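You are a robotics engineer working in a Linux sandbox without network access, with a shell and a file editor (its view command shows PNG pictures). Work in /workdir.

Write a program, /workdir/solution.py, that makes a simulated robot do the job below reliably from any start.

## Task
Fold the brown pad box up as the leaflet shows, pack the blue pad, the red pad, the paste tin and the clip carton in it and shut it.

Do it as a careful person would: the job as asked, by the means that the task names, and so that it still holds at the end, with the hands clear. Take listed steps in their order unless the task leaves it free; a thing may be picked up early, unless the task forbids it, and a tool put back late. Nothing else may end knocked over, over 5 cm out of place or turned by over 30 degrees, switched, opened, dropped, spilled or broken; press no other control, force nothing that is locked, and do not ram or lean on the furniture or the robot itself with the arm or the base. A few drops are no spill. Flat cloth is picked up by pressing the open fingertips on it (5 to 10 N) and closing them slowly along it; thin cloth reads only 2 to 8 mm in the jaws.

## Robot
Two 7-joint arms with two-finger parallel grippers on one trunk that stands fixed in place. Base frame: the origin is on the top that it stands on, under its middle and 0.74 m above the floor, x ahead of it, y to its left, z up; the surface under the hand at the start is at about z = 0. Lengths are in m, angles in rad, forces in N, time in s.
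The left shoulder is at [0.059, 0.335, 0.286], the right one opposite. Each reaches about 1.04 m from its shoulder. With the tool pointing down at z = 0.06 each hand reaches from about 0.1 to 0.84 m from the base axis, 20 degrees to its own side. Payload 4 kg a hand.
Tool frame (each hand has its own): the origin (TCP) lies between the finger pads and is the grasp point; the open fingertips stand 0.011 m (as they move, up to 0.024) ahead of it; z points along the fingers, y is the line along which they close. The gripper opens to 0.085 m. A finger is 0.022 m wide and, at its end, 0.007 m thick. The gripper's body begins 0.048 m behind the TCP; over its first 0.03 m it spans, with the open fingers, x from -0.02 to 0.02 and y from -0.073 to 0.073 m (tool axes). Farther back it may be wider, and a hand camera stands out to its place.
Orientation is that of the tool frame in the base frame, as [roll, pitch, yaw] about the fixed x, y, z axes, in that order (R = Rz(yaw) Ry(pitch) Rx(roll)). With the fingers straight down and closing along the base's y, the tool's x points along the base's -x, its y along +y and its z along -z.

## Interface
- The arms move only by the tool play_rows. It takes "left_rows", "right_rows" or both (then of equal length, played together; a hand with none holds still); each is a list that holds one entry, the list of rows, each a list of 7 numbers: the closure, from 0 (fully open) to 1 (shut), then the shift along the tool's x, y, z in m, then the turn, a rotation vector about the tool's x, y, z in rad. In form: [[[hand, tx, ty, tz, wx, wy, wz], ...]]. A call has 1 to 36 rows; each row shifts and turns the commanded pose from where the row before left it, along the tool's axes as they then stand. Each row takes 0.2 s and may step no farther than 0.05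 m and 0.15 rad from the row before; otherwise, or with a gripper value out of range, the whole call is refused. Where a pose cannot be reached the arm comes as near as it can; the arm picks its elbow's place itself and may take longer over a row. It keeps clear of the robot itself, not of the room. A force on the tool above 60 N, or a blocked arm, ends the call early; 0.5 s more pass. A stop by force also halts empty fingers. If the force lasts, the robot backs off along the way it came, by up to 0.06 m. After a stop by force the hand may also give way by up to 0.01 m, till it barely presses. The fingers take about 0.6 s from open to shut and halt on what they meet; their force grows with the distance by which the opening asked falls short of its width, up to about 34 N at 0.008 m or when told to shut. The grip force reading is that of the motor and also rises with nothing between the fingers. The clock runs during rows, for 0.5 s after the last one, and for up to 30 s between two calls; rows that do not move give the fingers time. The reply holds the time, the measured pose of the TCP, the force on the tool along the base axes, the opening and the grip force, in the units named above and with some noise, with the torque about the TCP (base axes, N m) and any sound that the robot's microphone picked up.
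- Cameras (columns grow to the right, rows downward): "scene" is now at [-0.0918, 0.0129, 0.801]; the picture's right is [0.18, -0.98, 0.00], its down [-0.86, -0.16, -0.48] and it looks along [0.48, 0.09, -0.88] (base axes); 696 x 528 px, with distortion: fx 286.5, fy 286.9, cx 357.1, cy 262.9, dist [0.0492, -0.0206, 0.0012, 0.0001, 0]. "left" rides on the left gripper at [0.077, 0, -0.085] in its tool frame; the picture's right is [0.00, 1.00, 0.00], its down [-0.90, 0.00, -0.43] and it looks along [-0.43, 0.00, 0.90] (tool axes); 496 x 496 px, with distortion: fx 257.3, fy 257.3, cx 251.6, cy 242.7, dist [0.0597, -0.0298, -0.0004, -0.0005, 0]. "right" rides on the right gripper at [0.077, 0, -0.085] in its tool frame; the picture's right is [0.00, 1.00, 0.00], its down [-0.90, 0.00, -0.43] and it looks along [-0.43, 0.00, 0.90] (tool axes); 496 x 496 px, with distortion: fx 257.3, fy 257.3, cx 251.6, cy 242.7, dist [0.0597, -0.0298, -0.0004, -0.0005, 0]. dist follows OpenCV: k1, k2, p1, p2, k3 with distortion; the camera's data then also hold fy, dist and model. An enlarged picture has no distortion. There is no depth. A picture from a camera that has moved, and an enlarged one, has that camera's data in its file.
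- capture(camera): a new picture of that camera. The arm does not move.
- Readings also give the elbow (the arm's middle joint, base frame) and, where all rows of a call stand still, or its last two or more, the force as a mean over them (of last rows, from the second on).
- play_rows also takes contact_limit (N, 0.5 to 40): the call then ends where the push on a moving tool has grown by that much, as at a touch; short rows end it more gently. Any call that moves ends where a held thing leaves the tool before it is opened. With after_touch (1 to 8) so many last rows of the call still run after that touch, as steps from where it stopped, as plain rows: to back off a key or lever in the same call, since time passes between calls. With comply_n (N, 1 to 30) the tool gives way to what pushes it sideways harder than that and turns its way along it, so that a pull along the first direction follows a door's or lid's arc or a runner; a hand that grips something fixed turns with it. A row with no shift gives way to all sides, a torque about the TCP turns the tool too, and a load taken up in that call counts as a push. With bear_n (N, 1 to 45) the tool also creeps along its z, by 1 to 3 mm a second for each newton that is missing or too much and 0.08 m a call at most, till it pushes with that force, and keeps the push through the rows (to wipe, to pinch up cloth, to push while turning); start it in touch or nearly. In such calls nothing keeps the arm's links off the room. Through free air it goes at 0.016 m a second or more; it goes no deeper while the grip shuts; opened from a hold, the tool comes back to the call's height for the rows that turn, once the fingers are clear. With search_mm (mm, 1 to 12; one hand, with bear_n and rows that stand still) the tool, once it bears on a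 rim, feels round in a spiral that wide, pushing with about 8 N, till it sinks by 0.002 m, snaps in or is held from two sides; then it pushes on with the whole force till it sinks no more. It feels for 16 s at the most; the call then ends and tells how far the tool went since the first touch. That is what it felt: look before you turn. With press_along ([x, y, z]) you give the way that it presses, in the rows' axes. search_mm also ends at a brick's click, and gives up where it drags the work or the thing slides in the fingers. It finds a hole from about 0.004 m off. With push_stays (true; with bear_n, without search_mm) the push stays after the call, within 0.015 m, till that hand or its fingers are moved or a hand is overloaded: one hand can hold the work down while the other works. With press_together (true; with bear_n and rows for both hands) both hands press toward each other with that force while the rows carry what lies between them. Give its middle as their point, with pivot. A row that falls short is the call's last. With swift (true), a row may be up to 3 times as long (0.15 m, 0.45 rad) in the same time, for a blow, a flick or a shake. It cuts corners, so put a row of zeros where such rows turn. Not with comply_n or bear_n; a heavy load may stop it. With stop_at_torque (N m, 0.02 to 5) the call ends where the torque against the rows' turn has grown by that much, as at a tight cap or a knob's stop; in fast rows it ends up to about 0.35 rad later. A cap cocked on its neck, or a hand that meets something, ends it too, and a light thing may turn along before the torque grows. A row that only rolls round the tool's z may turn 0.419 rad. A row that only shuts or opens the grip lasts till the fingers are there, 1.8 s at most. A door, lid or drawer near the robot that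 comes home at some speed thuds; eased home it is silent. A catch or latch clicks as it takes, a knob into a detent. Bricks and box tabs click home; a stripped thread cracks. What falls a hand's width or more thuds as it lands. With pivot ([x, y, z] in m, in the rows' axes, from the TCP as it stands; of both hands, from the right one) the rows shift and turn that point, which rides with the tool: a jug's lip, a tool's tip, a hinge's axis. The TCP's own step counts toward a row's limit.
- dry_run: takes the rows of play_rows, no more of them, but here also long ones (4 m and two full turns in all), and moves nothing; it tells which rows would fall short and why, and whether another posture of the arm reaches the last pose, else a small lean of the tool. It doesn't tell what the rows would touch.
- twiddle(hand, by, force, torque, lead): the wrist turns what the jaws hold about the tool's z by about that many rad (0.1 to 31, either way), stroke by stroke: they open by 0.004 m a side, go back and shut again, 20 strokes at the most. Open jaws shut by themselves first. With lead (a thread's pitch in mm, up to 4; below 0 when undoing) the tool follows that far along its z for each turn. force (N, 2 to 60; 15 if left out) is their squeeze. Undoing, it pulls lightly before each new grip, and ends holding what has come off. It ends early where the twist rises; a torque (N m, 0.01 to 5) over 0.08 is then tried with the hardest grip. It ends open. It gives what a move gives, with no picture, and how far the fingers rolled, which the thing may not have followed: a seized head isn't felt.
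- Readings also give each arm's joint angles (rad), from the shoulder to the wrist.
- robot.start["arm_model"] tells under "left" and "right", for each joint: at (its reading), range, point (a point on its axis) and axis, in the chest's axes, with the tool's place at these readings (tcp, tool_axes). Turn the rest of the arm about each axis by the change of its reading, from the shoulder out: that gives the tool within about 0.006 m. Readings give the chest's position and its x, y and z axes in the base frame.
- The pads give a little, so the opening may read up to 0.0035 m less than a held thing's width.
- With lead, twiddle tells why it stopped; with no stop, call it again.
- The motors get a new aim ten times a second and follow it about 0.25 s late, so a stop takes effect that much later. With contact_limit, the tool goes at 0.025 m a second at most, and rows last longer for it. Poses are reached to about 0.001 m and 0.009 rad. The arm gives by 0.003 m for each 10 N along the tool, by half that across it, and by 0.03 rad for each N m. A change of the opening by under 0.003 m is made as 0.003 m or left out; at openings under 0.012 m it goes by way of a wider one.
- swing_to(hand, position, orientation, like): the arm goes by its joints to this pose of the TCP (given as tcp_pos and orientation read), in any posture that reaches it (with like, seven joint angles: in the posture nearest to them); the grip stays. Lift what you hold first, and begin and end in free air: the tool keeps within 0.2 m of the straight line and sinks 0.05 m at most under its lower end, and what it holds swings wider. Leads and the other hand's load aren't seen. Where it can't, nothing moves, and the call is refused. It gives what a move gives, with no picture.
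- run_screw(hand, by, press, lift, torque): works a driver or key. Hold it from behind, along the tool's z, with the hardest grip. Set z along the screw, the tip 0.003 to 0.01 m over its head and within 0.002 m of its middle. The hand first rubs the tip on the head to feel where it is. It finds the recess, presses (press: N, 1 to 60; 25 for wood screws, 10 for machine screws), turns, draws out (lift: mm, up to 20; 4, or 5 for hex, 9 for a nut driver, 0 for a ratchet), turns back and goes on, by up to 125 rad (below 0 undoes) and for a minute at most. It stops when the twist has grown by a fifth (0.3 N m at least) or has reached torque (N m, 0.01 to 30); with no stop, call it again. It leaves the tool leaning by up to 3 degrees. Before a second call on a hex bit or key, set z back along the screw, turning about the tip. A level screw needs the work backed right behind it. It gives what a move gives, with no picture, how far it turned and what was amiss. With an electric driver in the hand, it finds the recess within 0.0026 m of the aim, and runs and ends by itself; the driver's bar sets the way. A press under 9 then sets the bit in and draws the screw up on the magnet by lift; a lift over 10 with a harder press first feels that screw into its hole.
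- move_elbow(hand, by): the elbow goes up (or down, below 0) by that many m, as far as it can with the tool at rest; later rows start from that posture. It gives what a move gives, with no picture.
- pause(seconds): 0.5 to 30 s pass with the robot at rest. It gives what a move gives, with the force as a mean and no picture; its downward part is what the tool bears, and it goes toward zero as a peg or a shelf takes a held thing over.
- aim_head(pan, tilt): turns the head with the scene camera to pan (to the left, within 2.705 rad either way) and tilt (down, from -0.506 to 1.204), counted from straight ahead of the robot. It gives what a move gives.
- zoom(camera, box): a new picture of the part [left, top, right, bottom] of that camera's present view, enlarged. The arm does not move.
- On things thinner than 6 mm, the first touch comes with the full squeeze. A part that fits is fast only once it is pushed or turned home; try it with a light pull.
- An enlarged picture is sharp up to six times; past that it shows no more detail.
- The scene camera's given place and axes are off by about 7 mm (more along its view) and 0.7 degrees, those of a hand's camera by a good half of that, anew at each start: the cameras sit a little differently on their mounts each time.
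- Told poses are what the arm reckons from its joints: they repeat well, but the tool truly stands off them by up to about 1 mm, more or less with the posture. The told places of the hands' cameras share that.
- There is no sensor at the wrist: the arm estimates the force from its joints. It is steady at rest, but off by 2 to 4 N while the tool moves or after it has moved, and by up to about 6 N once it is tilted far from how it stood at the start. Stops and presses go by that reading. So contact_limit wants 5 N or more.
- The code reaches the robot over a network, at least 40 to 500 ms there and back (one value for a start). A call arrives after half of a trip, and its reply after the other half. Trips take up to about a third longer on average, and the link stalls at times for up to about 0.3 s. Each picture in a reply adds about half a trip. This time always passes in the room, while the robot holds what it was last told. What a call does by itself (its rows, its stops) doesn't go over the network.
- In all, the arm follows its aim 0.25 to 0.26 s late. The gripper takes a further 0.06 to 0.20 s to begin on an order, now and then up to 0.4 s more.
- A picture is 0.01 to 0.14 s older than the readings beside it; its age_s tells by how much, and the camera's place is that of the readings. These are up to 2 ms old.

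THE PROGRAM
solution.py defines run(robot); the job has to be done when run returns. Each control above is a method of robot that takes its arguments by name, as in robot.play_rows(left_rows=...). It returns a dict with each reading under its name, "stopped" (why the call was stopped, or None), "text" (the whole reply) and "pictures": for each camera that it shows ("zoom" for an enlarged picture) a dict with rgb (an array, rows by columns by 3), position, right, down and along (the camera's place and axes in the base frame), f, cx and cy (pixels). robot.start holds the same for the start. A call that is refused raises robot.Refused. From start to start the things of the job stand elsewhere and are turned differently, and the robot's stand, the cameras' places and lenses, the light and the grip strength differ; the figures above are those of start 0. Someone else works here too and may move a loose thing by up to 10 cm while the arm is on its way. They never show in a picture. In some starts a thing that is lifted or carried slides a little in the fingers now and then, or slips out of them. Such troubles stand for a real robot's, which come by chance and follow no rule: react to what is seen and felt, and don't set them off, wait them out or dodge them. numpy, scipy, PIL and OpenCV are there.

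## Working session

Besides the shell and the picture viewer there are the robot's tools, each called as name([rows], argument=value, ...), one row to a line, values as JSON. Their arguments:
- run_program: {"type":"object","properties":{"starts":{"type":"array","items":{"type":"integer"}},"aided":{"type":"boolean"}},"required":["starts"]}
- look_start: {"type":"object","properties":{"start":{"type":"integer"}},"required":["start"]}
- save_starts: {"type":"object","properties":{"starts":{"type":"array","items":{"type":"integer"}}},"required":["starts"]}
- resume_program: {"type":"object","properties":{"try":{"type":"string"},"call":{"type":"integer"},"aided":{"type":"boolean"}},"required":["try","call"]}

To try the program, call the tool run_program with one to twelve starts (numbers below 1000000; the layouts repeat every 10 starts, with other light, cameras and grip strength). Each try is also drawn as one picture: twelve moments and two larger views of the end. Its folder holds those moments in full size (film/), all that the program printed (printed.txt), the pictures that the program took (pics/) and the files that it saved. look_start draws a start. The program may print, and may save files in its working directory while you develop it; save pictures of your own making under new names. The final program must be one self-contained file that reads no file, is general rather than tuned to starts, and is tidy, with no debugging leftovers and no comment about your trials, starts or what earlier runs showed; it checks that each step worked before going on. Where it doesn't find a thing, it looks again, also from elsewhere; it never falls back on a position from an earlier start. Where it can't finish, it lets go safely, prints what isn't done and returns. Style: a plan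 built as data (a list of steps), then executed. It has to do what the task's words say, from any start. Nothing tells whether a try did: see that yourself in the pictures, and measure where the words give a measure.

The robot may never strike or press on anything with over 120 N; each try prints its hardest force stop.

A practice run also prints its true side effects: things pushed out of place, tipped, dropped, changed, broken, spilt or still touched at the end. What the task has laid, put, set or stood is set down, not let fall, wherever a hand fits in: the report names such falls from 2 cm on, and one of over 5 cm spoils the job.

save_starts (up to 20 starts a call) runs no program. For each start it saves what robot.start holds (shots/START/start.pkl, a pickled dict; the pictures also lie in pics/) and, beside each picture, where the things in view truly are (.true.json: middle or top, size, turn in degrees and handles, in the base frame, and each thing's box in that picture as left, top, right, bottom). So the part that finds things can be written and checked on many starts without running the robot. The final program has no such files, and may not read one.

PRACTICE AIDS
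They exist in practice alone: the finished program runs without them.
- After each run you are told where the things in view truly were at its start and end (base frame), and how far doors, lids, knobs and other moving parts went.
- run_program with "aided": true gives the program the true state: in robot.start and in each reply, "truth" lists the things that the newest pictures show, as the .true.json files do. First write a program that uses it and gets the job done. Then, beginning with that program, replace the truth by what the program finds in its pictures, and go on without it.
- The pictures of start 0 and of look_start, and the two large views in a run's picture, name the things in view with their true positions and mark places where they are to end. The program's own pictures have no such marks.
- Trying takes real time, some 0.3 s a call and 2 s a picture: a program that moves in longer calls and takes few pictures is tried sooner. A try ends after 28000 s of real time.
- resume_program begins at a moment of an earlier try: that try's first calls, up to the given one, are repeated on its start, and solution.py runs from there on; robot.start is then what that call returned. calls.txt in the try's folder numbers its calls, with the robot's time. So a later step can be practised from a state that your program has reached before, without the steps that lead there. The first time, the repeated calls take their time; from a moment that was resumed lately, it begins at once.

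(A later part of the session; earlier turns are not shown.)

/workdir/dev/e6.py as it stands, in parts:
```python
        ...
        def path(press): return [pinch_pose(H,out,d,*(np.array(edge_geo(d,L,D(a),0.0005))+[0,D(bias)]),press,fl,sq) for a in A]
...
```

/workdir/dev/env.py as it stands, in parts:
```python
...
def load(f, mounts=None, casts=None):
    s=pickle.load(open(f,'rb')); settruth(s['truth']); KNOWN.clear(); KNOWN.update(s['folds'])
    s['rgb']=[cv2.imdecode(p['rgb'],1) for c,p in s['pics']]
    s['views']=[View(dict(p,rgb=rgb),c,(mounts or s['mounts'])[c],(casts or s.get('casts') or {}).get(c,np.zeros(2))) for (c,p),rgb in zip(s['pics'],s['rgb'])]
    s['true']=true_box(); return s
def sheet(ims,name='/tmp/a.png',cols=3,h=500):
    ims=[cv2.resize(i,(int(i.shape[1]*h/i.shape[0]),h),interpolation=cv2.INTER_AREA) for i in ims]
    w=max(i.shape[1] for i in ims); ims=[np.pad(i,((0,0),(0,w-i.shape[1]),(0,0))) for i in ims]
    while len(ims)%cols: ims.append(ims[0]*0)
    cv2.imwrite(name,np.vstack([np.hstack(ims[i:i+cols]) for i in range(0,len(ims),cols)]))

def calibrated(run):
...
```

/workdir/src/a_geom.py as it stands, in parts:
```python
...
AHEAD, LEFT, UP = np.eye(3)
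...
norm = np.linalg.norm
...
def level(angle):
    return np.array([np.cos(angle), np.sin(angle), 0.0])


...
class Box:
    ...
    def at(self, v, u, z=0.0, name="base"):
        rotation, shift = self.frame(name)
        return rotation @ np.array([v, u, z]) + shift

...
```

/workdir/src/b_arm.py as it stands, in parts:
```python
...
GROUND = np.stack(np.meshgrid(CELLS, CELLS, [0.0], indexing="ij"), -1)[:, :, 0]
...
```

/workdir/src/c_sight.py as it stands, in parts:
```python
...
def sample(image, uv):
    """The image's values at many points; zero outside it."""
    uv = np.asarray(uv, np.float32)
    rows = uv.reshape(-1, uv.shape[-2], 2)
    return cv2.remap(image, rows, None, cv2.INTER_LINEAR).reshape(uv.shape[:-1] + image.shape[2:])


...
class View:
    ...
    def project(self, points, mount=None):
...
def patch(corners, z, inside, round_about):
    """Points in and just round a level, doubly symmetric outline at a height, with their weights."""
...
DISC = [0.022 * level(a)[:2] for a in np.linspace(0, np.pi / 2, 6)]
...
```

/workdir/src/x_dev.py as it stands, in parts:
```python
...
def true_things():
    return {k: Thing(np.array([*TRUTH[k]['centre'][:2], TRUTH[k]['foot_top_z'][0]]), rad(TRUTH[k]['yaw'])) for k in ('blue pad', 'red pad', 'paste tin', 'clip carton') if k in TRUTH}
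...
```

```bash
cd /workdir && cat src/e_job.py src/x_dev.py src/m1.py dev/env.py dev/log.sh
```

```text
# ---------------------------------------------------------------- the job

def side(name):
    return Crease(name + " side", (0, 0.04, -0.04), 145, 88, carried=(name + " front ear", name + " back ear"), press=25)


def wing(name):
    return Crease(name + " wing", (0, 0.012, -0.012), 160, 97, LID_SPOTS, press=10)


PLAN = [
    ("fold the left side up", side("left")),
    ("fold the right side up", side("right")),
    ("turn the left front ear in", Ear("left front ear", 150)),
    ("turn the right front ear in", Ear("right front ear", 150)),
    ("turn the left back ear in", Ear("left back ear", 165)),
    ("turn the right back ear in", Ear("right back ear", 165)),
    ("crease the top of the front wall", Crease("rim", (0, 0.03, -0.03), 140, 64, carried=("inner", "front"), edge=20)),
    ("raise the front wall", RaiseFront()),
    ("roll it over the ears till its tabs sit in the slots", Pinch()),
    ("fold the left wing of the lid up", wing("left")),
    ("fold the right wing of the lid up", wing("right")),
    ("fold the tuck of the lid up", Crease("tuck", (0, 0.04, -0.04, 0.075, -0.075), 105, 41, TUCK_SPOTS, edge=21)),
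    ("raise the back wall", RaiseBack()),
    ("pack the blue pad", Pack("blue pad", 0.045, False, (-0.027, -0.053))),
    ("pack the red pad", Pack("red pad", 0.045, False, (-0.027, 0.053))),
    ("pack the paste tin", Pack("paste tin", 0.044, True, (0.022, 0.055))),
    ("pack the clip carton", Pack("clip carton", 0.07, True, (0.022, -0.035))),
    ("shut the lid", Close()),
]


def apart(a, b):
    """How far two places of the box differ, as the way that its corners would have to go."""
    return norm(a[..., :2] - b[..., :2], axis=-1) + 0.2 * np.abs(wrap(a[..., 2] - b[..., 2]))


class Job:
    def __init__(self, robot):
        self.rig = Rig(robot)
        self.eyes = Eyes(self.rig)
        self.box, self.things, self.place = None, {}, None

    # ------------------------------------------------------------ looking

    def look(self, folds=None, judged=(), cameras=("scene", *HANDS)):
        self.box = self.box.folded(folds or {})
        pics = self.eyes.look(self.box.points(), cameras[::-1])
        note(self, pics, 'look', judged)
        KNOWN.update(self.box.folds)
        self.box = true_box()

    def look_round(self):
        views = self.eyes.panorama()
        self.box = true_box()
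        self.things = true_things()
        note(self, views, 'round', ())
        self.rig.bench = survey(views, self.rig.shape(), true_board())
        spots = np.array([t.at for t in self.things.values()])  #D
        self.eyes.face(spots.mean(0))  #D
        note(self, [self.eyes.scene, self.eyes.closeup(np.vstack([spots + d for d in np.vstack([np.eye(3), -np.eye(3)]) * 0.08]))], 'board', ())  #D
        self.eyes.face(self.box.at(-0.05, 0))  #D

    def calibrate(self, hands):
        """Look at the flat blank from two opposite sides, which shows how the cameras sit on their mounts."""
        rig, views = self.rig, []
        options = [Option(6 * norm(np.add(spot, (0.03, 0))), [Pose(np.array([*spot, 0.2]) + 0.03 * level(a), tool_axes(-UP, level(a)), 0.0)], None, a)
                   for spot in grid((-0.1, -0.03, 0.04, 0.1), (-0.07, 0, 0.07)) for a in np.arange(12) * np.pi / 6]
        for hand in hands:
            found = ways(rig.arms, hand, placed(make_menu(options), self.box), rig.bench, rig.joints(hand))
            couples = sorted(itertools.combinations(found[:150], 2), key=lambda two: sum(way.cost for way in two)
                             + 2 * np.cos(two[0].option.place - two[1].option.place) + 0.1 * np.abs(two[0].joints - two[1].joints).max())
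            for way in couples[0] if couples else ():
                if rig.take_places([way], self.obstacles()):
                    rig.grip(hand, 0)
                    views.append(self.eyes.view(hand))
        self.stand_clear()
        views += self.eyes.look(self.box.points(), ("scene",))
        note(self, views, 'calib', ())

    def obstacles(self):
        return self.box.standing()

    # ------------------------------------------------------------ choosing

    def teams(self, stroke, menus, box, count=1, now=False, tried=()):
        """The cheapest ways to do a stroke, as (cost, worker, helper); now counts in the travel from the present postures."""
        rig, found = self.rig, []

        def ways_of(hand, menu, most):
            return ways(rig.arms, hand, placed(menu, box), rig.bench, rig.joints(hand) if now else None, most, tried)

        for hand, other in OTHER.items():
            workers = ways_of(hand, menus[0], 80 if now else 30)
            if len(menus) == 1:
                found += [(way.cost, way) for way in workers]
            elif workers:
                found += pairs(workers, ways_of(other, menus[1], 300), stroke, count)
        return sorted(found, key=lambda team: team[0])[:count]

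    def carries(self, pack, box):
        rig, thing = self.rig, self.things[pack.name]
        return sorted((way for hand in HANDS for way in ways(
            rig.arms, hand, pack.menu(rig.arms, hand, rig.bench, thing, box), rig.bench, rig.joints(hand))), key=lambda way: way.cost)

    def roomy_places(self, swept):
        """Places where the blank lies on the bench and its flaps clear the robot, with a penalty for each, the best first."""
        bench, arms = self.rig.bench, self.rig.arms.values()
        places = np.array([self.box.place, *itertools.product(CELLS[24:-24:2], CELLS[16:-16:2], rad(np.arange(-180, 180, 15)))])
        body, flat = (np.vstack([ORIGIN.spread(name, PANELS[name].outline) for name in names]) for names in (("base", "lid"), PANELS))
        places = places[bench.support(scattered(body, places)).min(1) > 0.01]
        margin = bench.margin(scattered(flat, places)).min(1)
        places, margin = places[margin > 0.012], margin[margin > 0.012]
        swept = np.unique(np.round(swept / 0.03), axis=0) * 0.03
        room = to_capsules(scattered(swept, places), 0, MAST + [arm.column for arm in arms])
        far = np.max([norm(places[:, :2] - arm.shoulder[:2], axis=1) for arm in arms], 0)
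        penalty = 6 * np.maximum(1 - room / 0.14, 0) ** 2 + 3 * np.maximum(1 - margin / 0.06, 0) ** 2 + 10 * np.maximum(far - 0.65, 0)
        order = np.argsort(penalty + 2 * apart(places, self.box.place))
        order = order[room[order] > 0.03][:300]
        return places[order], penalty[order]

    def awkwardness(self, step, box, menus):
        """How much more a step costs at a place than where there is plenty of room."""
        found = [team[0] for team in self.teams(step, menus, box)] if menus else [way.cost for way in self.carries(step, box)]
        return max(min(found, default=np.inf) - step.fair, 0)

    def choose_places(self, steps):
        """A place for the box at each step, so that all have room and it is seldom moved.

        The cheapest sequence is found from hopeful guesses, which are replaced by true costs along it till none is left."""
        states = [ORIGIN.folded(self.box.folds)]
        for step in steps:
            states.append(states[-1].folded(step.result))
        menus = [step.menus(state) for step, state in zip(steps, states)]
        places, penalty = self.roomy_places(np.vstack([step.swept(state) for step, state in zip(steps, states)]))
        if not len(places):
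            raise Failed("there is no room to work on the box")
        distance = apart(places[:, None], places)
        moves = np.where(distance > 0, 1.2 + 5 * distance, 0)
        extra, known = np.zeros((len(steps), len(places))), np.zeros((len(steps), len(places)), bool)
        trouble, passable = np.ones(len(steps)), set()
        count = 0; t0 = time.time()  #D
        while True:
            total, sources = 2 * apart(places, self.box.place) + 0.5 * (apart(places, self.box.place) > 0), []
            for k in range(len(steps)):
                through = total[:, None] + moves + 100 * (k == 0) * (distance > 0)
                sources.append(through.argmin(0))
                total = through.min(0) + extra[k] + penalty / len(steps)
            if not np.isfinite(total.min()):
                raise Failed("there is no room to work on the box")
            path = [total.argmin()]
            for source in sources[:0:-1]:
                path.insert(0, source[path[0]])
            doubts = [k for k, n in enumerate(path) if not known[k, n]]
            tows = [tow for tow in zip(range(1, len(path)), path, path[1:]) if tow[1] != tow[2] and tow not in passable]
            if tows:
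                k, a, b = tows[0]
                if self.course(states[k].moved(places[a]), places[b])[1] < 0.003:
                    passable.add(tows[0])
                else:
                    moves += 3 * np.exp(-(distance[a, :, None] ** 2 + distance[b] ** 2) / 0.06 ** 2) * (distance > 0)
                    moves[a, b] = np.inf
                    print('   no tow', k, places[a], places[b])  #D
            elif doubts:
                k = max(doubts, key=trouble.__getitem__)
                n = path[k]
                cost = self.awkwardness(steps[k], states[k].moved(places[n]), menus[k])
                extra[k] = np.where(known[k], extra[k], np.maximum(extra[k], min(cost, 4) * np.exp(-(distance[n] / 0.05) ** 2)))
                extra[k, n], known[k, n] = cost + cost ** 2 / 4, True
                trouble[k] += 0.3 * (min(cost, 8) - trouble[k])
                count += 1  #D
            else:
                print('places', total.min(), count, len(places), '%.0fs' % (time.time() - t0), extra[range(len(path)), path].round(1))  #D
                for k, n in enumerate(path): (k == 0 or n != path[k - 1]) and print('   from', k, places[n] * [1, 1, 57.3])  #D
                return places[path]

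    # ------------------------------------------------------------ doing

    def course(self, box, goal):
        """Places that lead the box to a goal, and by how much it comes too near to something on the way."""
        rig, here, shape = self.rig, box.place, box.moved(ORIGIN.place)
        rim = np.vstack([shape.spread(name, panel.outline) for name, panel in PANELS.items()])
        standing = np.unique(np.round(shape.standing() / 0.02), axis=0) * 0.02
        middles = np.array([[0.0, 0, 0], [-0.1, 0, 0]])
        posts = MAST[:-1] + [arm.column for arm in rig.arms.values()]

        def room(places):
            free = to_capsules(scattered(standing, places), 0.02, posts) if len(standing) else 1
            return np.minimum(np.minimum(rig.bench.margin(scattered(rim, places)).min(-1) - 0.02, free),
                              rig.bench.support(scattered(middles, places)).min(-1) - 0.06)

        spin = wrap(goal[2] - here[2])
        goals = [np.append(goal[:2], here[2] + a) for a in (spin, spin - 2 * np.pi * np.sign(spin))[:1 + (abs(spin) > 2)]]
        path = np.linspace(here, goals[0], 25)
        least = min(room(path[[0, -1]]).min(), 0)
        if room(path).min() < least - 0.002:
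            path = min((detour(here, (here + end) / 2, end, room, np.array([1, 1, 0.2]), 24) for end in goals),
                       key=lambda found: found[1])[0]
        return path, least - room(path).min() - 0.005

    def slide(self):
        """Bring the box to the place chosen for the work, in as few legs as the arms' reach allows."""
        kind = Tow if len(self.box.standing()) else Slide
        for _ in range(8):
            if apart(self.box.place, self.place) < kind.tolerance:
                return
            course, found = self.course(self.box, self.place)[0], []
            for share in (24, 18, 12, 6):
                stroke = kind(self.box, course[:share + 1:3])
                found += [(cost + (24 - share) / 3, course[share], stroke, team)
                          for cost, *team in self.teams(stroke, stroke.menus(self.box), self.box, 2, True)]
                if any(entry[0] < (30 - share) / 3 for entry in found):
                    break
            for c_, goal, stroke, team in sorted(found, key=lambda entry: entry[0])[:5]:
                print('slide', self.box.place, '->', goal, [(w.hand, w.option.place) for w in team], '%.1f' % c_)  #D
                hands = self.take_up(stroke, team)
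                if hands:
                    if apart(self.box.place, course[0]) < 0.012:
                        stroke.perform(*hands)
                        self.rig.rise(*HANDS)
                        self.box = self.box.moved(goal)
                        self.look()
                    break
            else:
                return

    def take_up(self, stroke, team):
        """Bring the hands over the box and look at it from there; gives the hands, if the arms can go on."""
        hands = [Hand(self, way) for way in team]
        if self.rig.take_places(team[::-1], self.obstacles()) and self.rig.reaches(stroke.rehearsal(*hands)):
            self.look()
            return hands
        return None

    def stand_clear(self):
        """Take both arms away from the box and out of the head's sight of it."""
        sight = np.linspace(self.box.points()[::12], MAST[-1][0], 8)[:-2].reshape(-1, 3)
        for hand in HANDS * 2:
            self.rig.stand_aside(hand, sight, self.obstacles(), 0.02)

    def approach(self, stroke, tried):
        """Bring both hands over the box for a stroke, and let one take hold; ways like those tried before are shunned."""
        for attempt in range(8):
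            if apart(self.box.place, self.place) > (0.02 if attempt else 0.03):
                self.slide()
            planned = self.box.place
            found = self.teams(stroke, stroke.menus(self.box), self.box, 3, True, tried)
            print('  costs', ['%.1f' % f[0] for f in found])  #D
            if not found or found[0][0] > stroke.fair + 2.5 and not attempt:
                continue
            _, *team = found[0]
            print('  ', *['%s z%s x%s %s c%.1f' % (w.hand, w.option.axes[:, 2].round(2), w.option.axes[:, 0].round(1), w.option.place, w.cost) for w in team])  #D
            hands = self.take_up(stroke, team)
            if hands and apart(self.box.place, planned) > 0.015:
                continue
            tried += team
            if hands:
                stroke.settle(hands[1])
                self.look(cameras=("scene", hands[0].name))
                return hands
        raise Failed("the arms find no way to the box")

    def fold(self, stroke):
        """Do a stroke, and again till the box shows its result."""
        tried = []
        for _ in range(5):
            hand, helper = self.approach(stroke, tried)
            try:
                stroke.perform(hand, helper)
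            except Stuck as trouble:
                print(f"  {trouble}")
                stroke.let_go(hand)
            self.rig.rise(hand.name, helper.name)
            self.look(stroke.result, stroke.moving)
            show(self.rig, hand.name, 'REST')  #D
            if stroke.done(self.box.folds):
                return
            print('   AGAIN')  #D
        raise Failed("the card does not stay as it should")

    def pack(self, pack):
        rig = self.rig
        self.things = true_things()
        if apart(self.box.place, self.place) > 0.03:
            self.slide()
        for way in self.carries(pack, self.box)[:6]:
            print('  ', way.hand, '%.1f' % way.cost)  #D
            hand, keys = way.hand, way.option.keys
            if rig.take_places([way], self.obstacles()) and rig.reaches({hand: keys[1:]}):
                break
        else:
            raise Failed("no arm can carry it")
        note(self, [self.eyes.view(hand)], 'thing', ())
        self.things = true_things()
        thing = self.things[pack.name]
        take = pack.taking(rig.arms[hand], thing, way.option.place + thing.heading if not pack.round else np.arctan2(*keys[1].axes[1::-1, 0]))
        rig.move(hand, hovering(take, 0.05), step=0.02)
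        note(self, [self.eyes.view(hand)], 'near', ())  #D
        rig.move(hand, take, step=0.02)
        rig.grip(hand, 0); show(rig, hand, 'grip')
        rig.move(hand, keys[2]._replace(opening=0), step=0.02)
        note(self, [self.eyes.view(hand)], 'held', ())  #D
        rig.move(hand, *[key._replace(opening=0) for key in keys[3:-1]], step=0.02); show(rig, hand, 'over')
        self.look()
        rig.move(hand, keys[-1]._replace(opening=0), step=0.01); show(rig, hand, 'down')
        rig.grip(hand, pack.width + 0.008)
        rig.rise(hand)
        self.look()
        t = TRUTH[pack.name]; print(pack.name, self.box.local(np.array(t['centre'])), t['yaw'], t['tilt'])  #D

    def prepare(self):
        self.look_round()
        self.calibrate(("left",))
        self.places = self.choose_places([step for _, step in PLAN])
        self.place = self.places[0]
        self.eyes.face(Box(self.place).at(-0.05, 0))
        self.slide()
        self.calibrate(HANDS)

    def do(self, step):
        self.place = self.places[[s for _, s in PLAN].index(step)]
        (self.fold if isinstance(step, Stroke) else self.pack)(step)

np.set_printoptions(precision=3, suppress=True, linewidth=170)
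import time, sys
NAMES = {'front': 'front wall', 'rim': 'wall top', 'inner': 'inner wall', 'back': 'back wall', 'lid': 'lid', 'tuck': 'lid flap'}
for a_, b_ in (('left', 'right'), ('right', 'left')):
    NAMES.update({a_ + ' side': b_ + ' side', a_ + ' front ear': b_ + ' front ear', a_ + ' back ear': b_ + ' back ear', a_ + ' wing': b_ + ' lid wing'})
TRUTH = {}
KNOWN = {}
MUTE = set()
TRAY = {'front': 89, 'rim': 82, 'inner': 97, 'left side': 90, 'right side': 90, 'left front ear': 90, 'right front ear': 90, 'left back ear': 77, 'right back ear': 77}
class Spy:
    def __init__(s, robot):
        s._r = robot; s.Refused = robot.Refused; s.start = dict(robot.start); s.calls = 0; s.t = robot.start['t']
        if 'arm_model' not in s.start: s.start['arm_model'] = MODEL; s.start['chest position'] = [0, 0, 0.2858]
        s.note(s.start)
    def note(s, r):
        for t in r.get('truth', []) or []: TRUTH[t['name'].replace('brown pad box ', '')] = t
        if r.get('stopped'): print('   STOP', r['stopped'])
        if 't' in r: s.t = r['t']
        for l in r.get('text', '').split('\n'):
            if l and not l.startswith(('t:', 'left_', 'right_', 'chest', 'head', 'every row', 'stopped in', 'stops so far')) and 'fall short' not in l and 'joints allow' not in l and l != 'taken' and 'of its own' not in l: print('    >>', l[:150])
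        return r
    def __getattr__(s, k):
        f = getattr(s._r, k)
        def g(**kw):
            s.calls += 1
            try: r = s.note(f(**kw))
            except s.Refused as e: print('   refused', k, e); raise
            if k == 'swing_to':
                d = np.abs(np.array(r[kw['hand'] + '_joint angles']) - kw['like']).max()
                if d > 0.15: print('   swing off like by %.2f' % d, np.array(r[kw['hand'] + '_joint angles']), np.array(kw['like']))
            if k == 'pause' and 0: pass
            if k == 'dry_run' and 'fall short' in r['text']: print('   dry', r['text'][:260])
            return r
        return g
def true_box():
    t = TRUTH['brown pad box']; a = rad(t['yaw'] - 90)
    if 'left side' in TRUTH and 'right side' in TRUTH:
        l, r = np.array(TRUTH['right side']['pivot']), np.array(TRUTH['left side']['pivot'])
        b = np.arctan2(l[1] - r[1], l[0] - r[0]) - np.pi / 2
        if abs(wrap(2 * (b - a))) < rad(3): a = b
    return Box([*t['centre'][:2], a], dict(KNOWN, **{k: TRUTH[n]['now'] for k, n in NAMES.items() if n in TRUTH}))
def true_things():
    return {k: Thing(np.array([*TRUTH[k]['centre'][:2], TRUTH[k]['foot_top_z'][0]]), rad(TRUTH[k]['yaw'])) for k in ('blue pad', 'red pad', 'paste tin', 'clip carton') if k in TRUTH}
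SHORT = {'front': 'F', 'rim': 'R', 'inner': 'I', 'back': 'B', 'lid': 'L', 'tuck': 'T', 'left side': 'lS', 'right side': 'rS', 'left front ear': 'lfe', 'right front ear': 'rfe', 'left back ear': 'lbe', 'right back ear': 'rbe', 'left wing': 'lW', 'right wing': 'rW'}
def show(rig, hand, what):
    b = true_box(); R = b.frame()[0]
    print('  %-7s' % what, ' '.join('%s%.0f' % (s, b.folds[k]) for k, s in SHORT.items() if abs(b.folds[k]) > 1 and k not in MUTE), '| lag', np.round(rig.lag(hand) @ R * 1e3).astype(int), 'F', np.round(rig.force(hand) @ R).astype(int),
          'w%.0f' % (rig.measured(hand).opening * 1e3), '| %.3f %.3f %.0f t%s' % (*b.place[:2], np.rad2deg(b.place[2]), TRUTH['brown pad box']['tilt']), '#%d %.0fs' % (rig.robot.calls, rig.robot.t))

def true_board():
    c = np.array([TRUTH[k]['centre'] for k in ('blue pad', 'red pad', 'paste tin', 'clip carton')]); d = c[0] - c[-1]
    l = np.abs((GROUND - c.mean(0)) @ turn(UP, np.arctan2(d[1], d[0])))
    return (l[..., 1] < 0.075) & (l[..., 0] < 0.17)
import pickle
def keep(name, obj):
    pickle.dump(obj, open(name + '.pkl', 'wb'))
def snap(rig, tag, box=None, cams=('scene', 'left', 'right')):
    pics = {}
    for c in cams:
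        if c == 'scene' and box is not None: r = rig.call('zoom', camera=c, box=box); pics[c] = r['pictures']['zoom']
        else: r = rig.call('capture', camera=c); pics[c] = r['pictures'][c]
    keep('snap_%03d_%s' % (rig.robot.calls, tag), dict(pics=pics, truth=dict(TRUTH), reading={k: v for k, v in rig.reading.items() if k not in ('pictures', 'truth', 'text')}, model=rig.robot.start['arm_model']))
    return pics
def proj(pic, P):
    P = np.asarray(P, float) - pic['position']; z = P @ pic['along']
    return np.stack([pic['f'] * (P @ pic['right']) / z + pic['cx'], pic['f'] * (P @ pic['down']) / z + pic['cy']], -1)

def note(job, views, tag, judged):
    import copy
    rig = job.rig
    pics = [(v.camera, dict(v.picture, rgb=cv2.imencode('.png', v.picture['rgb'])[1])) for v in views]
    keep('snap_%04d_%s' % (rig.robot.calls, tag), dict(pics=pics, truth=copy.deepcopy(TRUTH), judged=judged, place=job.box.place, folds=job.box.folds, body=rig.shape(), step=getattr(job, 'doing', None),
         mounts=copy.deepcopy(job.eyes.mounts), reading={k: v for k, v in rig.reading.items() if k not in ('pictures', 'truth', 'text')}))

def resumed(robot, known={}):
    KNOWN.update(known)
    robot = Spy(robot); job = Job(robot)
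    for c in HANDS: job.rig.call('capture', camera=c)
    job.eyes.scene = job.eyes.view('scene')
    job.box = true_box(); job.place = job.box.place
    wood = norm(GROUND, axis=-1) < 0.75
    job.rig.bench = Bench(wood, wood & False, wood & False)
    job.rig.bench.leeway[:] = 1; job.rig.bench.berth[:] = 1
    return job
def run(robot):
    try: run_(robot)
    except Exception as e:
        import traceback; traceback.print_exc(limit=-2, file=sys.stdout)
    print('-' * 2000)
def run_(robot):
    robot = Spy(robot)
    job = Job(robot)
    job.prepare()
    for k, (name, step) in enumerate(PLAN):
        print('==', k, name, '#%d' % robot.calls); job.doing = k
        job.do(step)
        MUTE.update(p for p in getattr(step, 'result', ()) if 'wing' in p or k == 8)
        if k == 8: MUTE.update(('left back ear', 'right back ear'))
    job.stand_clear()
    job.look(); MUTE.clear(); show(job.rig, 'left', 'END')
import sys,time,pickle,glob,json; sys.path.insert(0,'/workdir/dev')
import fake, vis, numpy as np
exec(''.join(open('/workdir/src/'+f).read() for f in ('a_geom.py','b_arm.py','c_rig.py','c_sight.py','d_strokes.py','../dev/model.py','x_dev.py','e_job.py')))
def settruth(T):
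    TRUTH.clear()
    for t in (T.values() if isinstance(T,dict) else T): TRUTH[t['name'].replace('brown pad box ','')]=t
def err(b,t): d=t.local(b.at(0,0)); return np.array([d[0]*1e3,d[1]*1e3,np.rad2deg(wrap(b.place[2]-t.place[2]))]).round(1)
def overlay(view,rgb,box,k=2,names=PANELS):
    im=cv2.resize(np.clip((rgb/255.)**0.8*255,0,255).astype(np.uint8)[:,:,::-1],None,fx=k,fy=k,interpolation=cv2.INTER_CUBIC)
    P,D,_=visible_edges(box,view.pose()[0],names); uv,n,c,u=traced(view,P,D,[0])
    for q,cc,uu in zip(uv,c[:,0],u[:,0]):
        x,y=np.rint((q+0.5)*k-0.5).astype(int)
        if 0<=x<im.shape[1]-1 and 0<=y<im.shape[0]-1: im[y:y+2,x:x+2]=(255,0,0) if not uu else (0,255,0) if cc>0.4 else (0,0,255)
    return im
def load(f, mounts=None, casts=None):
    s=pickle.load(open(f,'rb')); settruth(s['truth']); KNOWN.clear(); KNOWN.update(s['folds'])
    s['rgb']=[cv2.imdecode(p['rgb'],1) for c,p in s['pics']]
    s['views']=[View(dict(p,rgb=rgb),c,(mounts or s['mounts'])[c],(casts or s.get('casts') or {}).get(c,np.zeros(2))) for (c,p),rgb in zip(s['pics'],s['rgb'])]
    s['true']=true_box(); return s
def sheet(ims,name='/tmp/a.png',cols=3,h=500):
    ims=[cv2.resize(i,(int(i.shape[1]*h/i.shape[0]),h),interpolation=cv2.INTER_AREA) for i in ims]
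    w=max(i.shape[1] for i in ims); ims=[np.pad(i,((0,0),(0,w-i.shape[1]),(0,0))) for i in ims]
    while len(ims)%cols: ims.append(ims[0]*0)
    cv2.imwrite(name,np.vstack([np.hstack(ims[i:i+cols]) for i in range(0,len(ims),cols)]))

def calibrated(run):
    m={c:np.zeros(6) for c in ('scene',*HANDS)}
    s=load(sorted(glob.glob(f'/workdir/runs/{run}/snap_*calib.pkl'))[-1],m,{'x':0})
    b=align(s['true'],s['views'],(),(0.007,0.005,0.004,0.003,0.002,0.001,0.001),list(m))
    casts={}
    for c in m:
        t=np.vstack([sample(v.tint,v.project(b.points()))[sample(np.uint8(v.brown),v.project(b.points()))>0] for v in s['views'] if v.camera==c])
        casts[c]=np.median(t,0)-CARD_TINT
    return m,casts
def fs(b): return ' '.join('%s%.0f'%(t,b.folds[k]) for k,t in SHORT.items() if abs(b.folds[k])>1)
# log.sh RUN FROM TO : steps FROM..TO of a run, shortened
grep -v '^-*$' /workdir/runs/$1/printed.txt | sed -n "/^== $2 /,/^== $3 /p" | sed 's/ lbe[0-9]* rbe[0-9]*//; s/; the commanded pose.*//; s/(the readings.*//; s/  */ /g' | cut -c1-${4:-170}
```

```bash
cd /workdir && for f in v6 v8 v10 v11; do echo "--- $f"; cat /tmp/$f.py; done; cp /tmp/v6.py /tmp/v8.py /tmp/v10.py /tmp/v11.py dev/ ; ls runs | tail -20; ls runs/052_start16 | head -20; ls runs/052_start16 | wc -l
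```

```text
--- v6
import sys; sys.path.insert(0,'/workdir/dev')
from env import *
for run in sys.argv[1:]:
    m,casts=calibrated(run); print(run,casts); E=[]
    rs=np.random.default_rng(0)
    for f in sorted(glob.glob(f'/workdir/runs/{run}/snap_*look.pkl')):
        s=load(f,m,casts); t=s['true']; t0=time.time()
        firm=Pinch.result if t.folds['inner']>85 else ()
        g=t.moved(t.place+rs.normal(0,1,3)*[0.003,0.003,0.015]).folded({k:a+rs.normal(0,3) for k,a in t.folds.items() if abs(a)>8 and k not in firm})
        b=align(g,s['views'],firm); e=err(b,t); a=agreement(b,s['views']); E.append([*e,a[0]/a[1],a[1],time.time()-t0])
        if np.abs(e[:2]).max()>1.6 or abs(e[2])>0.7 or a[0]/a[1]<0.65: print(f[-13:-9],s['step'],e,'%.2f %d'%(a[0]/a[1],a[1]))
    E=np.array(E); print('mean',E.mean(0),'sd',E.std(0),'min',E.min(0))
--- v8
import sys; sys.path.insert(0,'/workdir/dev')
from env import *
exec(open('/workdir/src_old/d_strokes_roll.py').read().split('class Roll(Stroke)')[1].join(['class Roll(Stroke)','']).split('class Pinch')[0])
STEPS=[s for _,s in PLAN]; STEPS.insert(8,Roll())
for run in sys.argv[1:]:
    m,casts=calibrated(run); print(run); prev=None
    rs=np.random.default_rng(0)
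    for f in sorted(glob.glob(f'/workdir/runs/{run}/snap_*look.pkl')):
        s=load(f,m,casts); t=s['true']; t0=time.time(); V=s['views']
        if s['judged'] and len(s['judged'])>=1 and s['judged']!=('tuck',) or s['step']==12 and s['judged']:
            st=STEPS[s['step']]; firm=Pinch.result if s['step']>9 else ()
            out=[]
            for g in (prev,prev.folded(st.result)):
                b=track(g,V,firm); b=align(unfolded(b,V,st.moving),V,firm); out.append(b)
            print(f[-13:-9],s['step'],'true',[round(t.folds[k]) for k in st.moving],*['| %s %.0f'%([round(b.folds[k]) for k in st.moving],evidence(b,V)) for b in out],err(max(out,key=lambda b:evidence(b,V)),t),'%.0fs'%(time.time()-t0))
        prev=t
--- v10
import sys; sys.path.insert(0,'/workdir/dev')
from env import *
seen=set()
for f in sorted(glob.glob('/workdir/runs/*/snap_*round.pkl'))[::-1]:
    n=f.split('start')[1][:2]
    if n in seen or int(n)%2!=int(sys.argv[1]): continue
    seen.add(n); s=load(f); V=s['views']; t0=time.time(); t=s['true']; out=[]
    for v in V:
        tr=search(Box((0,0,0)),[v],np.zeros(3),0.55,rad(np.arange(0,360,3)))
        fits=[align(b,[v]) for b in tr[:4]]; b=max(fits,key=lambda b:evidence(b,[v]))
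        e=err(b,t); out.append('%d/%.2f/%.0f,%.0f'%(evidence(b,[v]),clearness(b,[v]),norm(e[:2]),e[2]))
    print(n,'  '.join(out),'%.0fs'%(time.time()-t0))
    if n=='18': sheet([overlay(v,r,t,1) for v,r in zip(V,s['rgb'])][3:5],cols=2,h=528)
--- v11
import sys; sys.path.insert(0,'/workdir/dev')
from env import *
for run in sys.argv[1:]:
    m,casts=calibrated(run); print(run)
    for f in sorted(glob.glob(f'/workdir/runs/{run}/snap_*.pkl')):
        tag=f[-9:-4]
        if tag in ('_look','calib','round','board'): continue
        s=load(f,m,casts); name=list(LOOKS)[s['step']-14]; t=true_things()[name]; v=s['views'][0]; t0=time.time()
        floors=[0.012,0.0,0.024] if tag!='_held' else [t.at[2],t.at[2]-0.006,t.at[2]+0.006]
        r=[recognise(name,v,t.at,0.12,[z]) for z in floors]; b=r[0][1]
        print(tag,name,'z%.3f'%t.at[2],['%.2f'%a for a,_ in r],((b.at-t.at)*1e3).round(1),'%.1f'%np.rad2deg(wrap(2*(b.heading-t.heading))/2),'%.1fs'%((time.time()-t0)/3))
    f=[f for f in sorted(glob.glob(f'/workdir/runs/{run}/snap_*look.pkl')) if pickle.load(open(f,'rb'))['step']==17][-1]
    s=load(f,m,casts); T=true_things()
    for v in s['views']:
        print('tray',v.camera,' '.join('%.2f/%.0f'%(a,norm(b.at-T[name].at)*1e3) for name in LOOKS for a,b in [recognise(name,v,s['true'].at(0,0),0.2,[0.003])]))
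047_start13
047_start17
048_start13
048_start15
048_start17
049_start13
049_start16
049_start17
049_start18
050_start16
051_start13
051_start15
051_start16
051_start17
052_start13
052_start15
052_start16
052_start17
053_start17
054_start17
calls.txt
film
film.png
pics
printed.txt
snap_0012_round.pkl
snap_0015_board.pkl
snap_0027_calib.pkl
snap_0036_look.pkl
snap_0049_look.pkl
snap_0056_look.pkl
snap_0068_look.pkl
snap_0084_calib.pkl
snap_0091_look.pkl
snap_0096_look.pkl
snap_0115_look.pkl
snap_0131_look.pkl
snap_0138_look.pkl
snap_0144_look.pkl
snap_0151_look.pkl
87
```

View /workdir/start0/pics/000_scene.png

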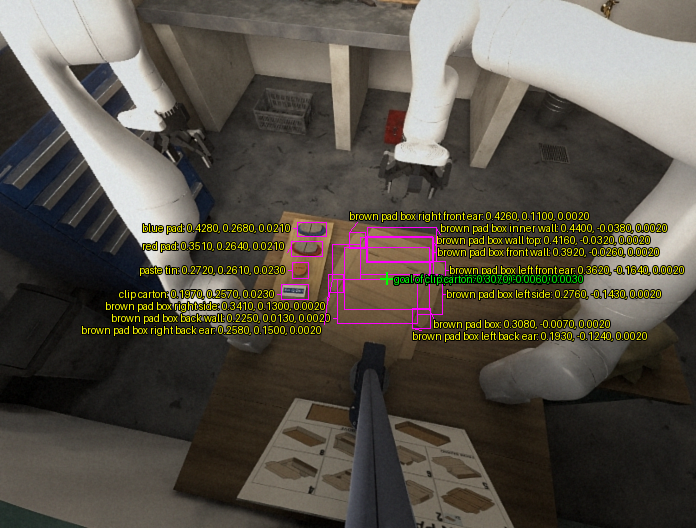

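```bash
cd /workdir && cat > /tmp/w1.py <<'E'
import sys; sys.path.insert(0,'/workdir/dev')
from env import *
ims=[]
for run in ('052_start13','052_start16'):
    s=load(glob.glob(f'/workdir/runs/{run}/snap_*round.pkl')[0])
    ims+=[r[:,:,::-1] for r in s['rgb']]
sheet(ims,cols=4,h=300)
E
OMP_NUM_THREADS=1 python3 /tmp/w1.py; for n in 0 1 2 3 4 5 6 7 8 9; do python3 - <<E
import json
T=json.load(open('/workdir/shots/$n/pics/000_scene.true.json'))
T=T if isinstance(T,list) else T.get('things',T)
print($n,[(t['name'][:9],[round(x,2) for x in t['centre'][:2]],round(t.get('yaw',0))) for t in T if t['name'] in ('brown pad box','blue pad','red pad','paste tin','clip carton')])
E
done
```

```text
0 [('brown pad', [0.31, -0.01], 77), ('blue pad', [0.43, 0.27], 95), ('red pad', [0.35, 0.26], 90), ('paste tin', [0.27, 0.26], 101), ('clip cart', [0.2, 0.26], 97)]
1 [('brown pad', [0.33, -0.02], 72), ('blue pad', [0.42, 0.28], 91), ('red pad', [0.34, 0.28], 86), ('paste tin', [0.27, 0.28], 97), ('clip cart', [0.19, 0.28], 93)]
2 [('brown pad', [0.29, -0.04], 79), ('blue pad', [0.42, 0.28], 90), ('red pad', [0.34, 0.28], 85), ('paste tin', [0.26, 0.28], 96), ('clip cart', [0.19, 0.29], 92)]
3 [('brown pad', [0.08, -0.13], 51), ('blue pad', [0.34, -0.05], 51), ('red pad', [0.29, 0.0], 46), ('paste tin', [0.23, 0.05], 57), ('clip cart', [0.17, 0.1], 53)]
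4 [('brown pad', [0.26, -0.02], 92), ('blue pad', [0.43, 0.24], 89), ('red pad', [0.35, 0.24], 84), ('paste tin', [0.27, 0.25], 95), ('clip cart', [0.2, 0.25], 91)]
5 [('brown pad', [0.05, -0.16], 45), ('blue pad', [0.32, -0.06], 41), ('red pad', [0.27, -0.0], 36), ('paste tin', [0.22, 0.06], 47), ('clip cart', [0.17, 0.12], 43)]
6 [('brown pad', [0.27, -0.04], 106), ('blue pad', [0.43, 0.23], 88), ('red pad', [0.35, 0.23], 83), ('paste tin', [0.27, 0.24], 94), ('clip cart', [0.2, 0.24], 90)]
7 [('brown pad', [0.02, -0.18], 43), ('blue pad', [0.35, -0.04], 50), ('red pad', [0.3, 0.01], 45), ('paste tin', [0.24, 0.06], 56), ('clip cart', [0.18, 0.11], 52)]
8 [('brown pad', [0.07, -0.14], 48), ('blue pad', [0.36, -0.03], 52), ('red pad', [0.3, 0.02], 47), ('paste tin', [0.24, 0.07], 58), ('clip cart', [0.18, 0.12], 54)]
9 [('brown pad', [0.3, -0.03], 75), ('blue pad', [0.43, 0.27], 99), ('red pad', [0.35, 0.26], 94), ('paste tin', [0.28, 0.25], 105), ('clip cart', [0.2, 0.24], 101)]
```

View /tmp/a.png

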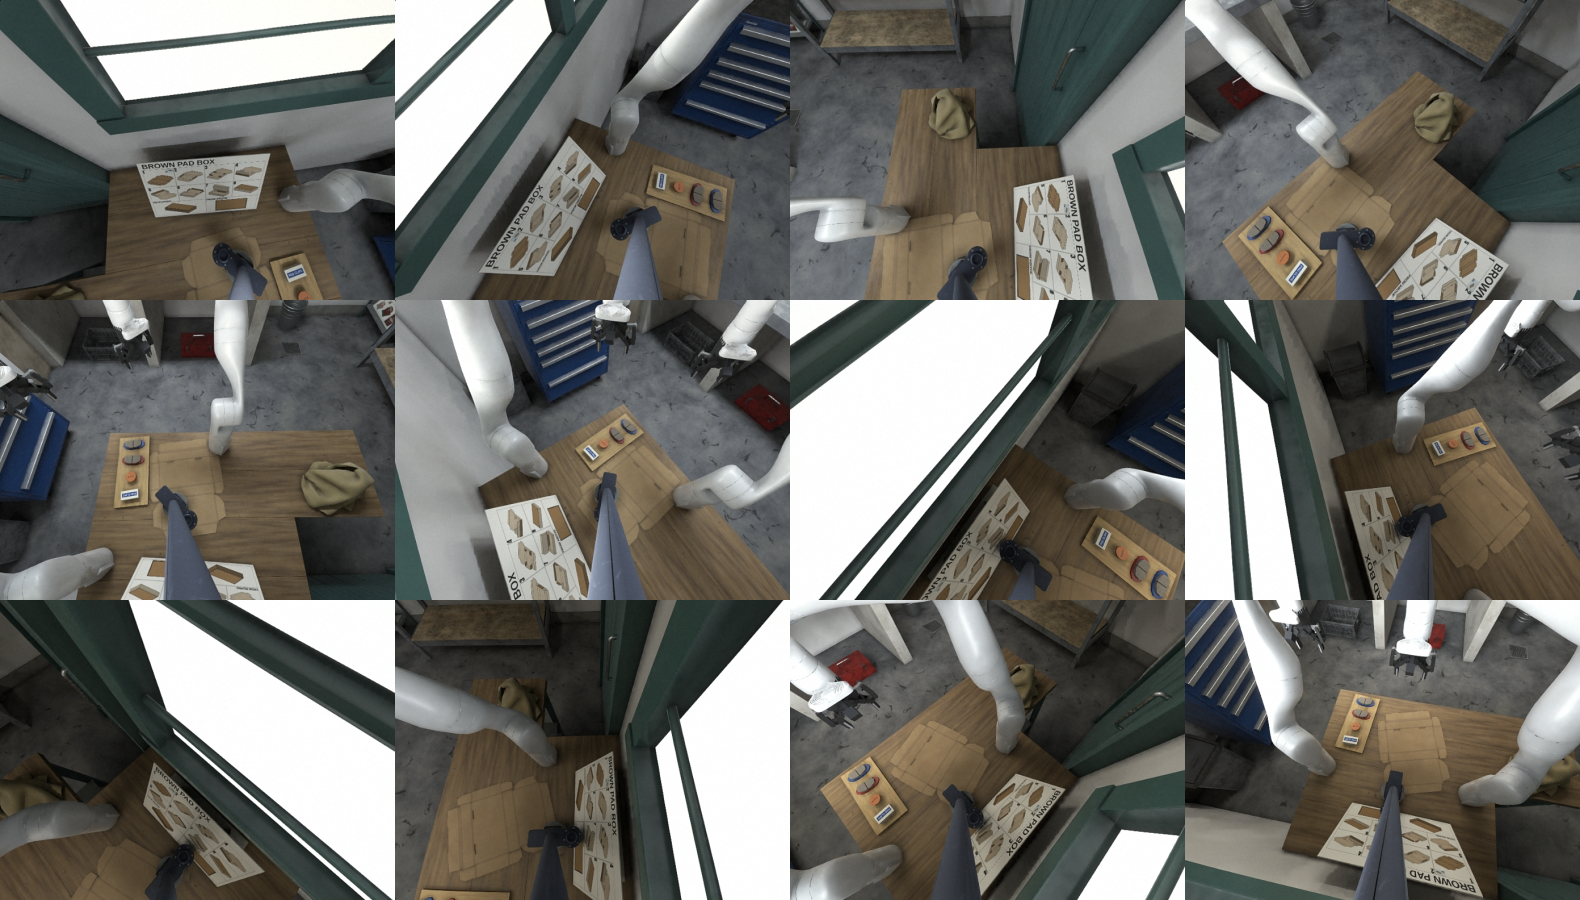

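```bash
cd /workdir && sh dev/log.sh 052_start15 14 18 230 | sed 's/ F[0-9]* R[0-9]* I.*rfe[0-9]*//' | head -50; ls runs/052_start15 | grep -v snap
```

```text
== 14 pack the blue pad #592
 left 1.4
 grip B26 T47 | lag [0 0 0] F [-1 -1 0] w45 | -0.150 -0.256 -30 t0 #603 856s
 STOP stopped in row 20 (left hand): the held thing left the tool
 over B26 T47 | lag [0 0 0] F [ 1 1 -1] w0 | -0.150 -0.256 -30 t0 #607 866s
 down B26 T47 | lag [0 0 0] F [ 1 -2 0] w0 | -0.150 -0.256 -30 t0 #611 868s
blue pad [0.129 0.189 0.009] 47.0 0
== 15 pack the red pad #616
 left 0.5
 grip B26 T47 | lag [0 0 0] F [ 0 -1 0] w45 | -0.150 -0.256 -30 t0 #625 885s
 over B26 T47 | lag [0 0 0] F [ 2 -1 -2] w45 | -0.150 -0.256 -30 t0 #628 892s
 down B26 T47 | lag [0 0 0] F [ 1 0 -1] w45 | -0.150 -0.256 -30 t0 #632 895s
red pad [-0.027 0.054 0.012] 60.0 0
== 16 pack the paste tin #637
 left 0.5
 grip B26 T47 | lag [ 0 0 -1] F [ 1 -1 0] w44 | -0.150 -0.256 -30 t0 #646 914s
 STOP stopped in row 13 (left hand): the held thing left the tool
 over B26 T47 | lag [-1 0 0] F [ 2 -1 -1] w0 | -0.150 -0.256 -30 t0 #650 921s
 down B26 T47 | lag [-1 0 0] F [ 1 -1 -1] w0 | -0.150 -0.256 -30 t0 #654 924s
paste tin [0.166 0.253 0.011] 81.0 0
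== 17 pack the clip carton #659
 left 1.4
 grip B26 T47 | lag [0 0 0] F [ 0 -1 0] w70 | -0.150 -0.256 -30 t0 #669 942s
 over B26 T47 | lag [ 0 0 -1] F [ 0 0 -1] w70 | -0.150 -0.256 -30 t0 #672 952s
 down B26 T47 | lag [1 0 0] F [ 0 -1 2] w70 | -0.150 -0.256 -30 t0 #676 954s
clip carton [ 0.023 -0.035 0.014] 60.0 0
== 18 shut the lid #681
calls.txt
film
film.png
pics
printed.txt
solution.py
```

```bash
cd /workdir && cat > /tmp/w2.py <<'E'
import sys; sys.path.insert(0,'/workdir/dev')
from env import *
ims=[]
for run in ('052_start13','052_start15','052_start16','046_start14'):
    try: m,casts=calibrated(run)
    except Exception as e: print(run,e); continue
    for f in sorted(glob.glob(f'/workdir/runs/{run}/snap_*.pkl')):
        tag=f[-9:-4]
        if tag not in ('thing','_near','_held','board'): continue
        s=load(f,m,casts)
        if s['step'] not in (16,None): continue
        t=true_things()['paste tin']; v=s['views'][-1]
        P=patch(DISC,0.022,1,0)[:,:3]*[0.9,0.9,1]+t.at
        T=sample(v.tint,v.project(P)); 
        ring=np.array([t.at*[1,1,0]+UP*0.012+0.034*level(a) for a in np.arange(40)*0.157]); R=sample(v.tint,v.project(ring))
        G=GROUND[norm(GROUND,axis=-1)<0.45]; W=sample(v.tint,v.project(G))[sample(np.uint8(v.brown),v.project(G))>0]
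        q=lambda T:'r%s d%s'%(np.percentile(T[:,0],[10,50,90]).round(2),np.percentile(T[:,0]-0.5*T[:,1],[10,50,90]).round(2))
        print(run[-2:],tag,'tin',q(T),'ring',q(R),'brown',q(W))
        if tag!='board':
            uv=v.project(t.at[None]+UP*0.02)[0].astype(int); ims.append(s['rgb'][-1][max(uv[1]-110,0):uv[1]+110,max(uv[0]-110,0):uv[0]+110,::-1])
sheet(ims,cols=6,h=200)
E
OMP_NUM_THREADS=1 python3 /tmp/w2.py
```

```text
13 board tin r[0.38 0.42 0.43] d[0.22 0.23 0.25] ring r[0.15 0.16 0.18] d[-0.    0.    0.02] brown r[0.15 0.17 0.18] d[0.   0.04 0.06]
13 thing tin r[0.42 0.45 0.47] d[0.19 0.2  0.21] ring r[0.17 0.18 0.2 ] d[0.01 0.02 0.04] brown r[0.13 0.18 0.2 ] d[0.01 0.04 0.06]
13 _near tin r[0.43 0.45 0.49] d[0.19 0.2  0.22] ring r[0.17 0.18 0.46] d[0.01 0.01 0.21] brown r[0.11 0.18 0.2 ] d[0.01 0.04 0.06]
13 _held tin r[0.39 0.46 0.5 ] d[0.2  0.23 0.26] ring r[0.14 0.18 0.5 ] d[0.01 0.02 0.22] brown r[0.12 0.18 0.2 ] d[0.01 0.04 0.06]
15 board tin r[0.44 0.46 0.48] d[0.19 0.21 0.22] ring r[0.15 0.16 0.17] d[-0.02 -0.01 -0.  ] brown r[0.14 0.16 0.18] d[-0.01  0.03  0.05]
15 thing tin r[0.39 0.41 0.43] d[0.18 0.19 0.2 ] ring r[0.15 0.16 0.22] d[-0.01  0.    0.04] brown r[0.14 0.16 0.19] d[-0.01  0.03  0.06]
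15 _near tin r[0.39 0.41 0.44] d[0.2  0.21 0.21] ring r[0.15 0.16 0.42] d[-0.01 -0.    0.2 ] brown r[0.14 0.16 0.19] d[-0.01  0.02  0.05]
15 _held tin r[0.39 0.42 0.47] d[0.21 0.23 0.24] ring r[0.15 0.16 0.44] d[-0.02  0.    0.22] brown r[0.12 0.16 0.19] d[-0.01  0.02  0.06]
16 board tin r[0.37 0.4  0.4 ] d[0.2  0.21 0.22] ring r[0.15 0.17 0.24] d[-0.01  0.01  0.06] brown r[0.15 0.17 0.18] d[-0.01  0.03  0.05]
16 thing tin r[0.38 0.41 0.44] d[0.22 0.23 0.24] ring r[0.16 0.17 0.18] d[0.   0.01 0.02] brown r[0.1  0.17 0.2 ] d[0.01 0.05 0.07]
16 _near tin r[0.31 0.36 0.41] d[0.21 0.22 0.25] ring r[0.16 0.18 0.32] d[0.01 0.01 0.21] brown r[0.1  0.16 0.2 ] d[0.01 0.04 0.07]
16 _held tin r[0.21 0.27 0.37] d[0.16 0.2  0.25] ring r[0.15 0.19 0.35] d[0.01 0.02 0.24] brown r[0.1  0.16 0.2 ] d[0.01 0.05 0.07]
14 thing tin r[0.36 0.39 0.44] d[0.21 0.22 0.23] ring r[0.16 0.17 0.23] d[0.   0.01 0.08] brown r[0.11 0.18 0.21] d[0.01 0.05 0.07]
```

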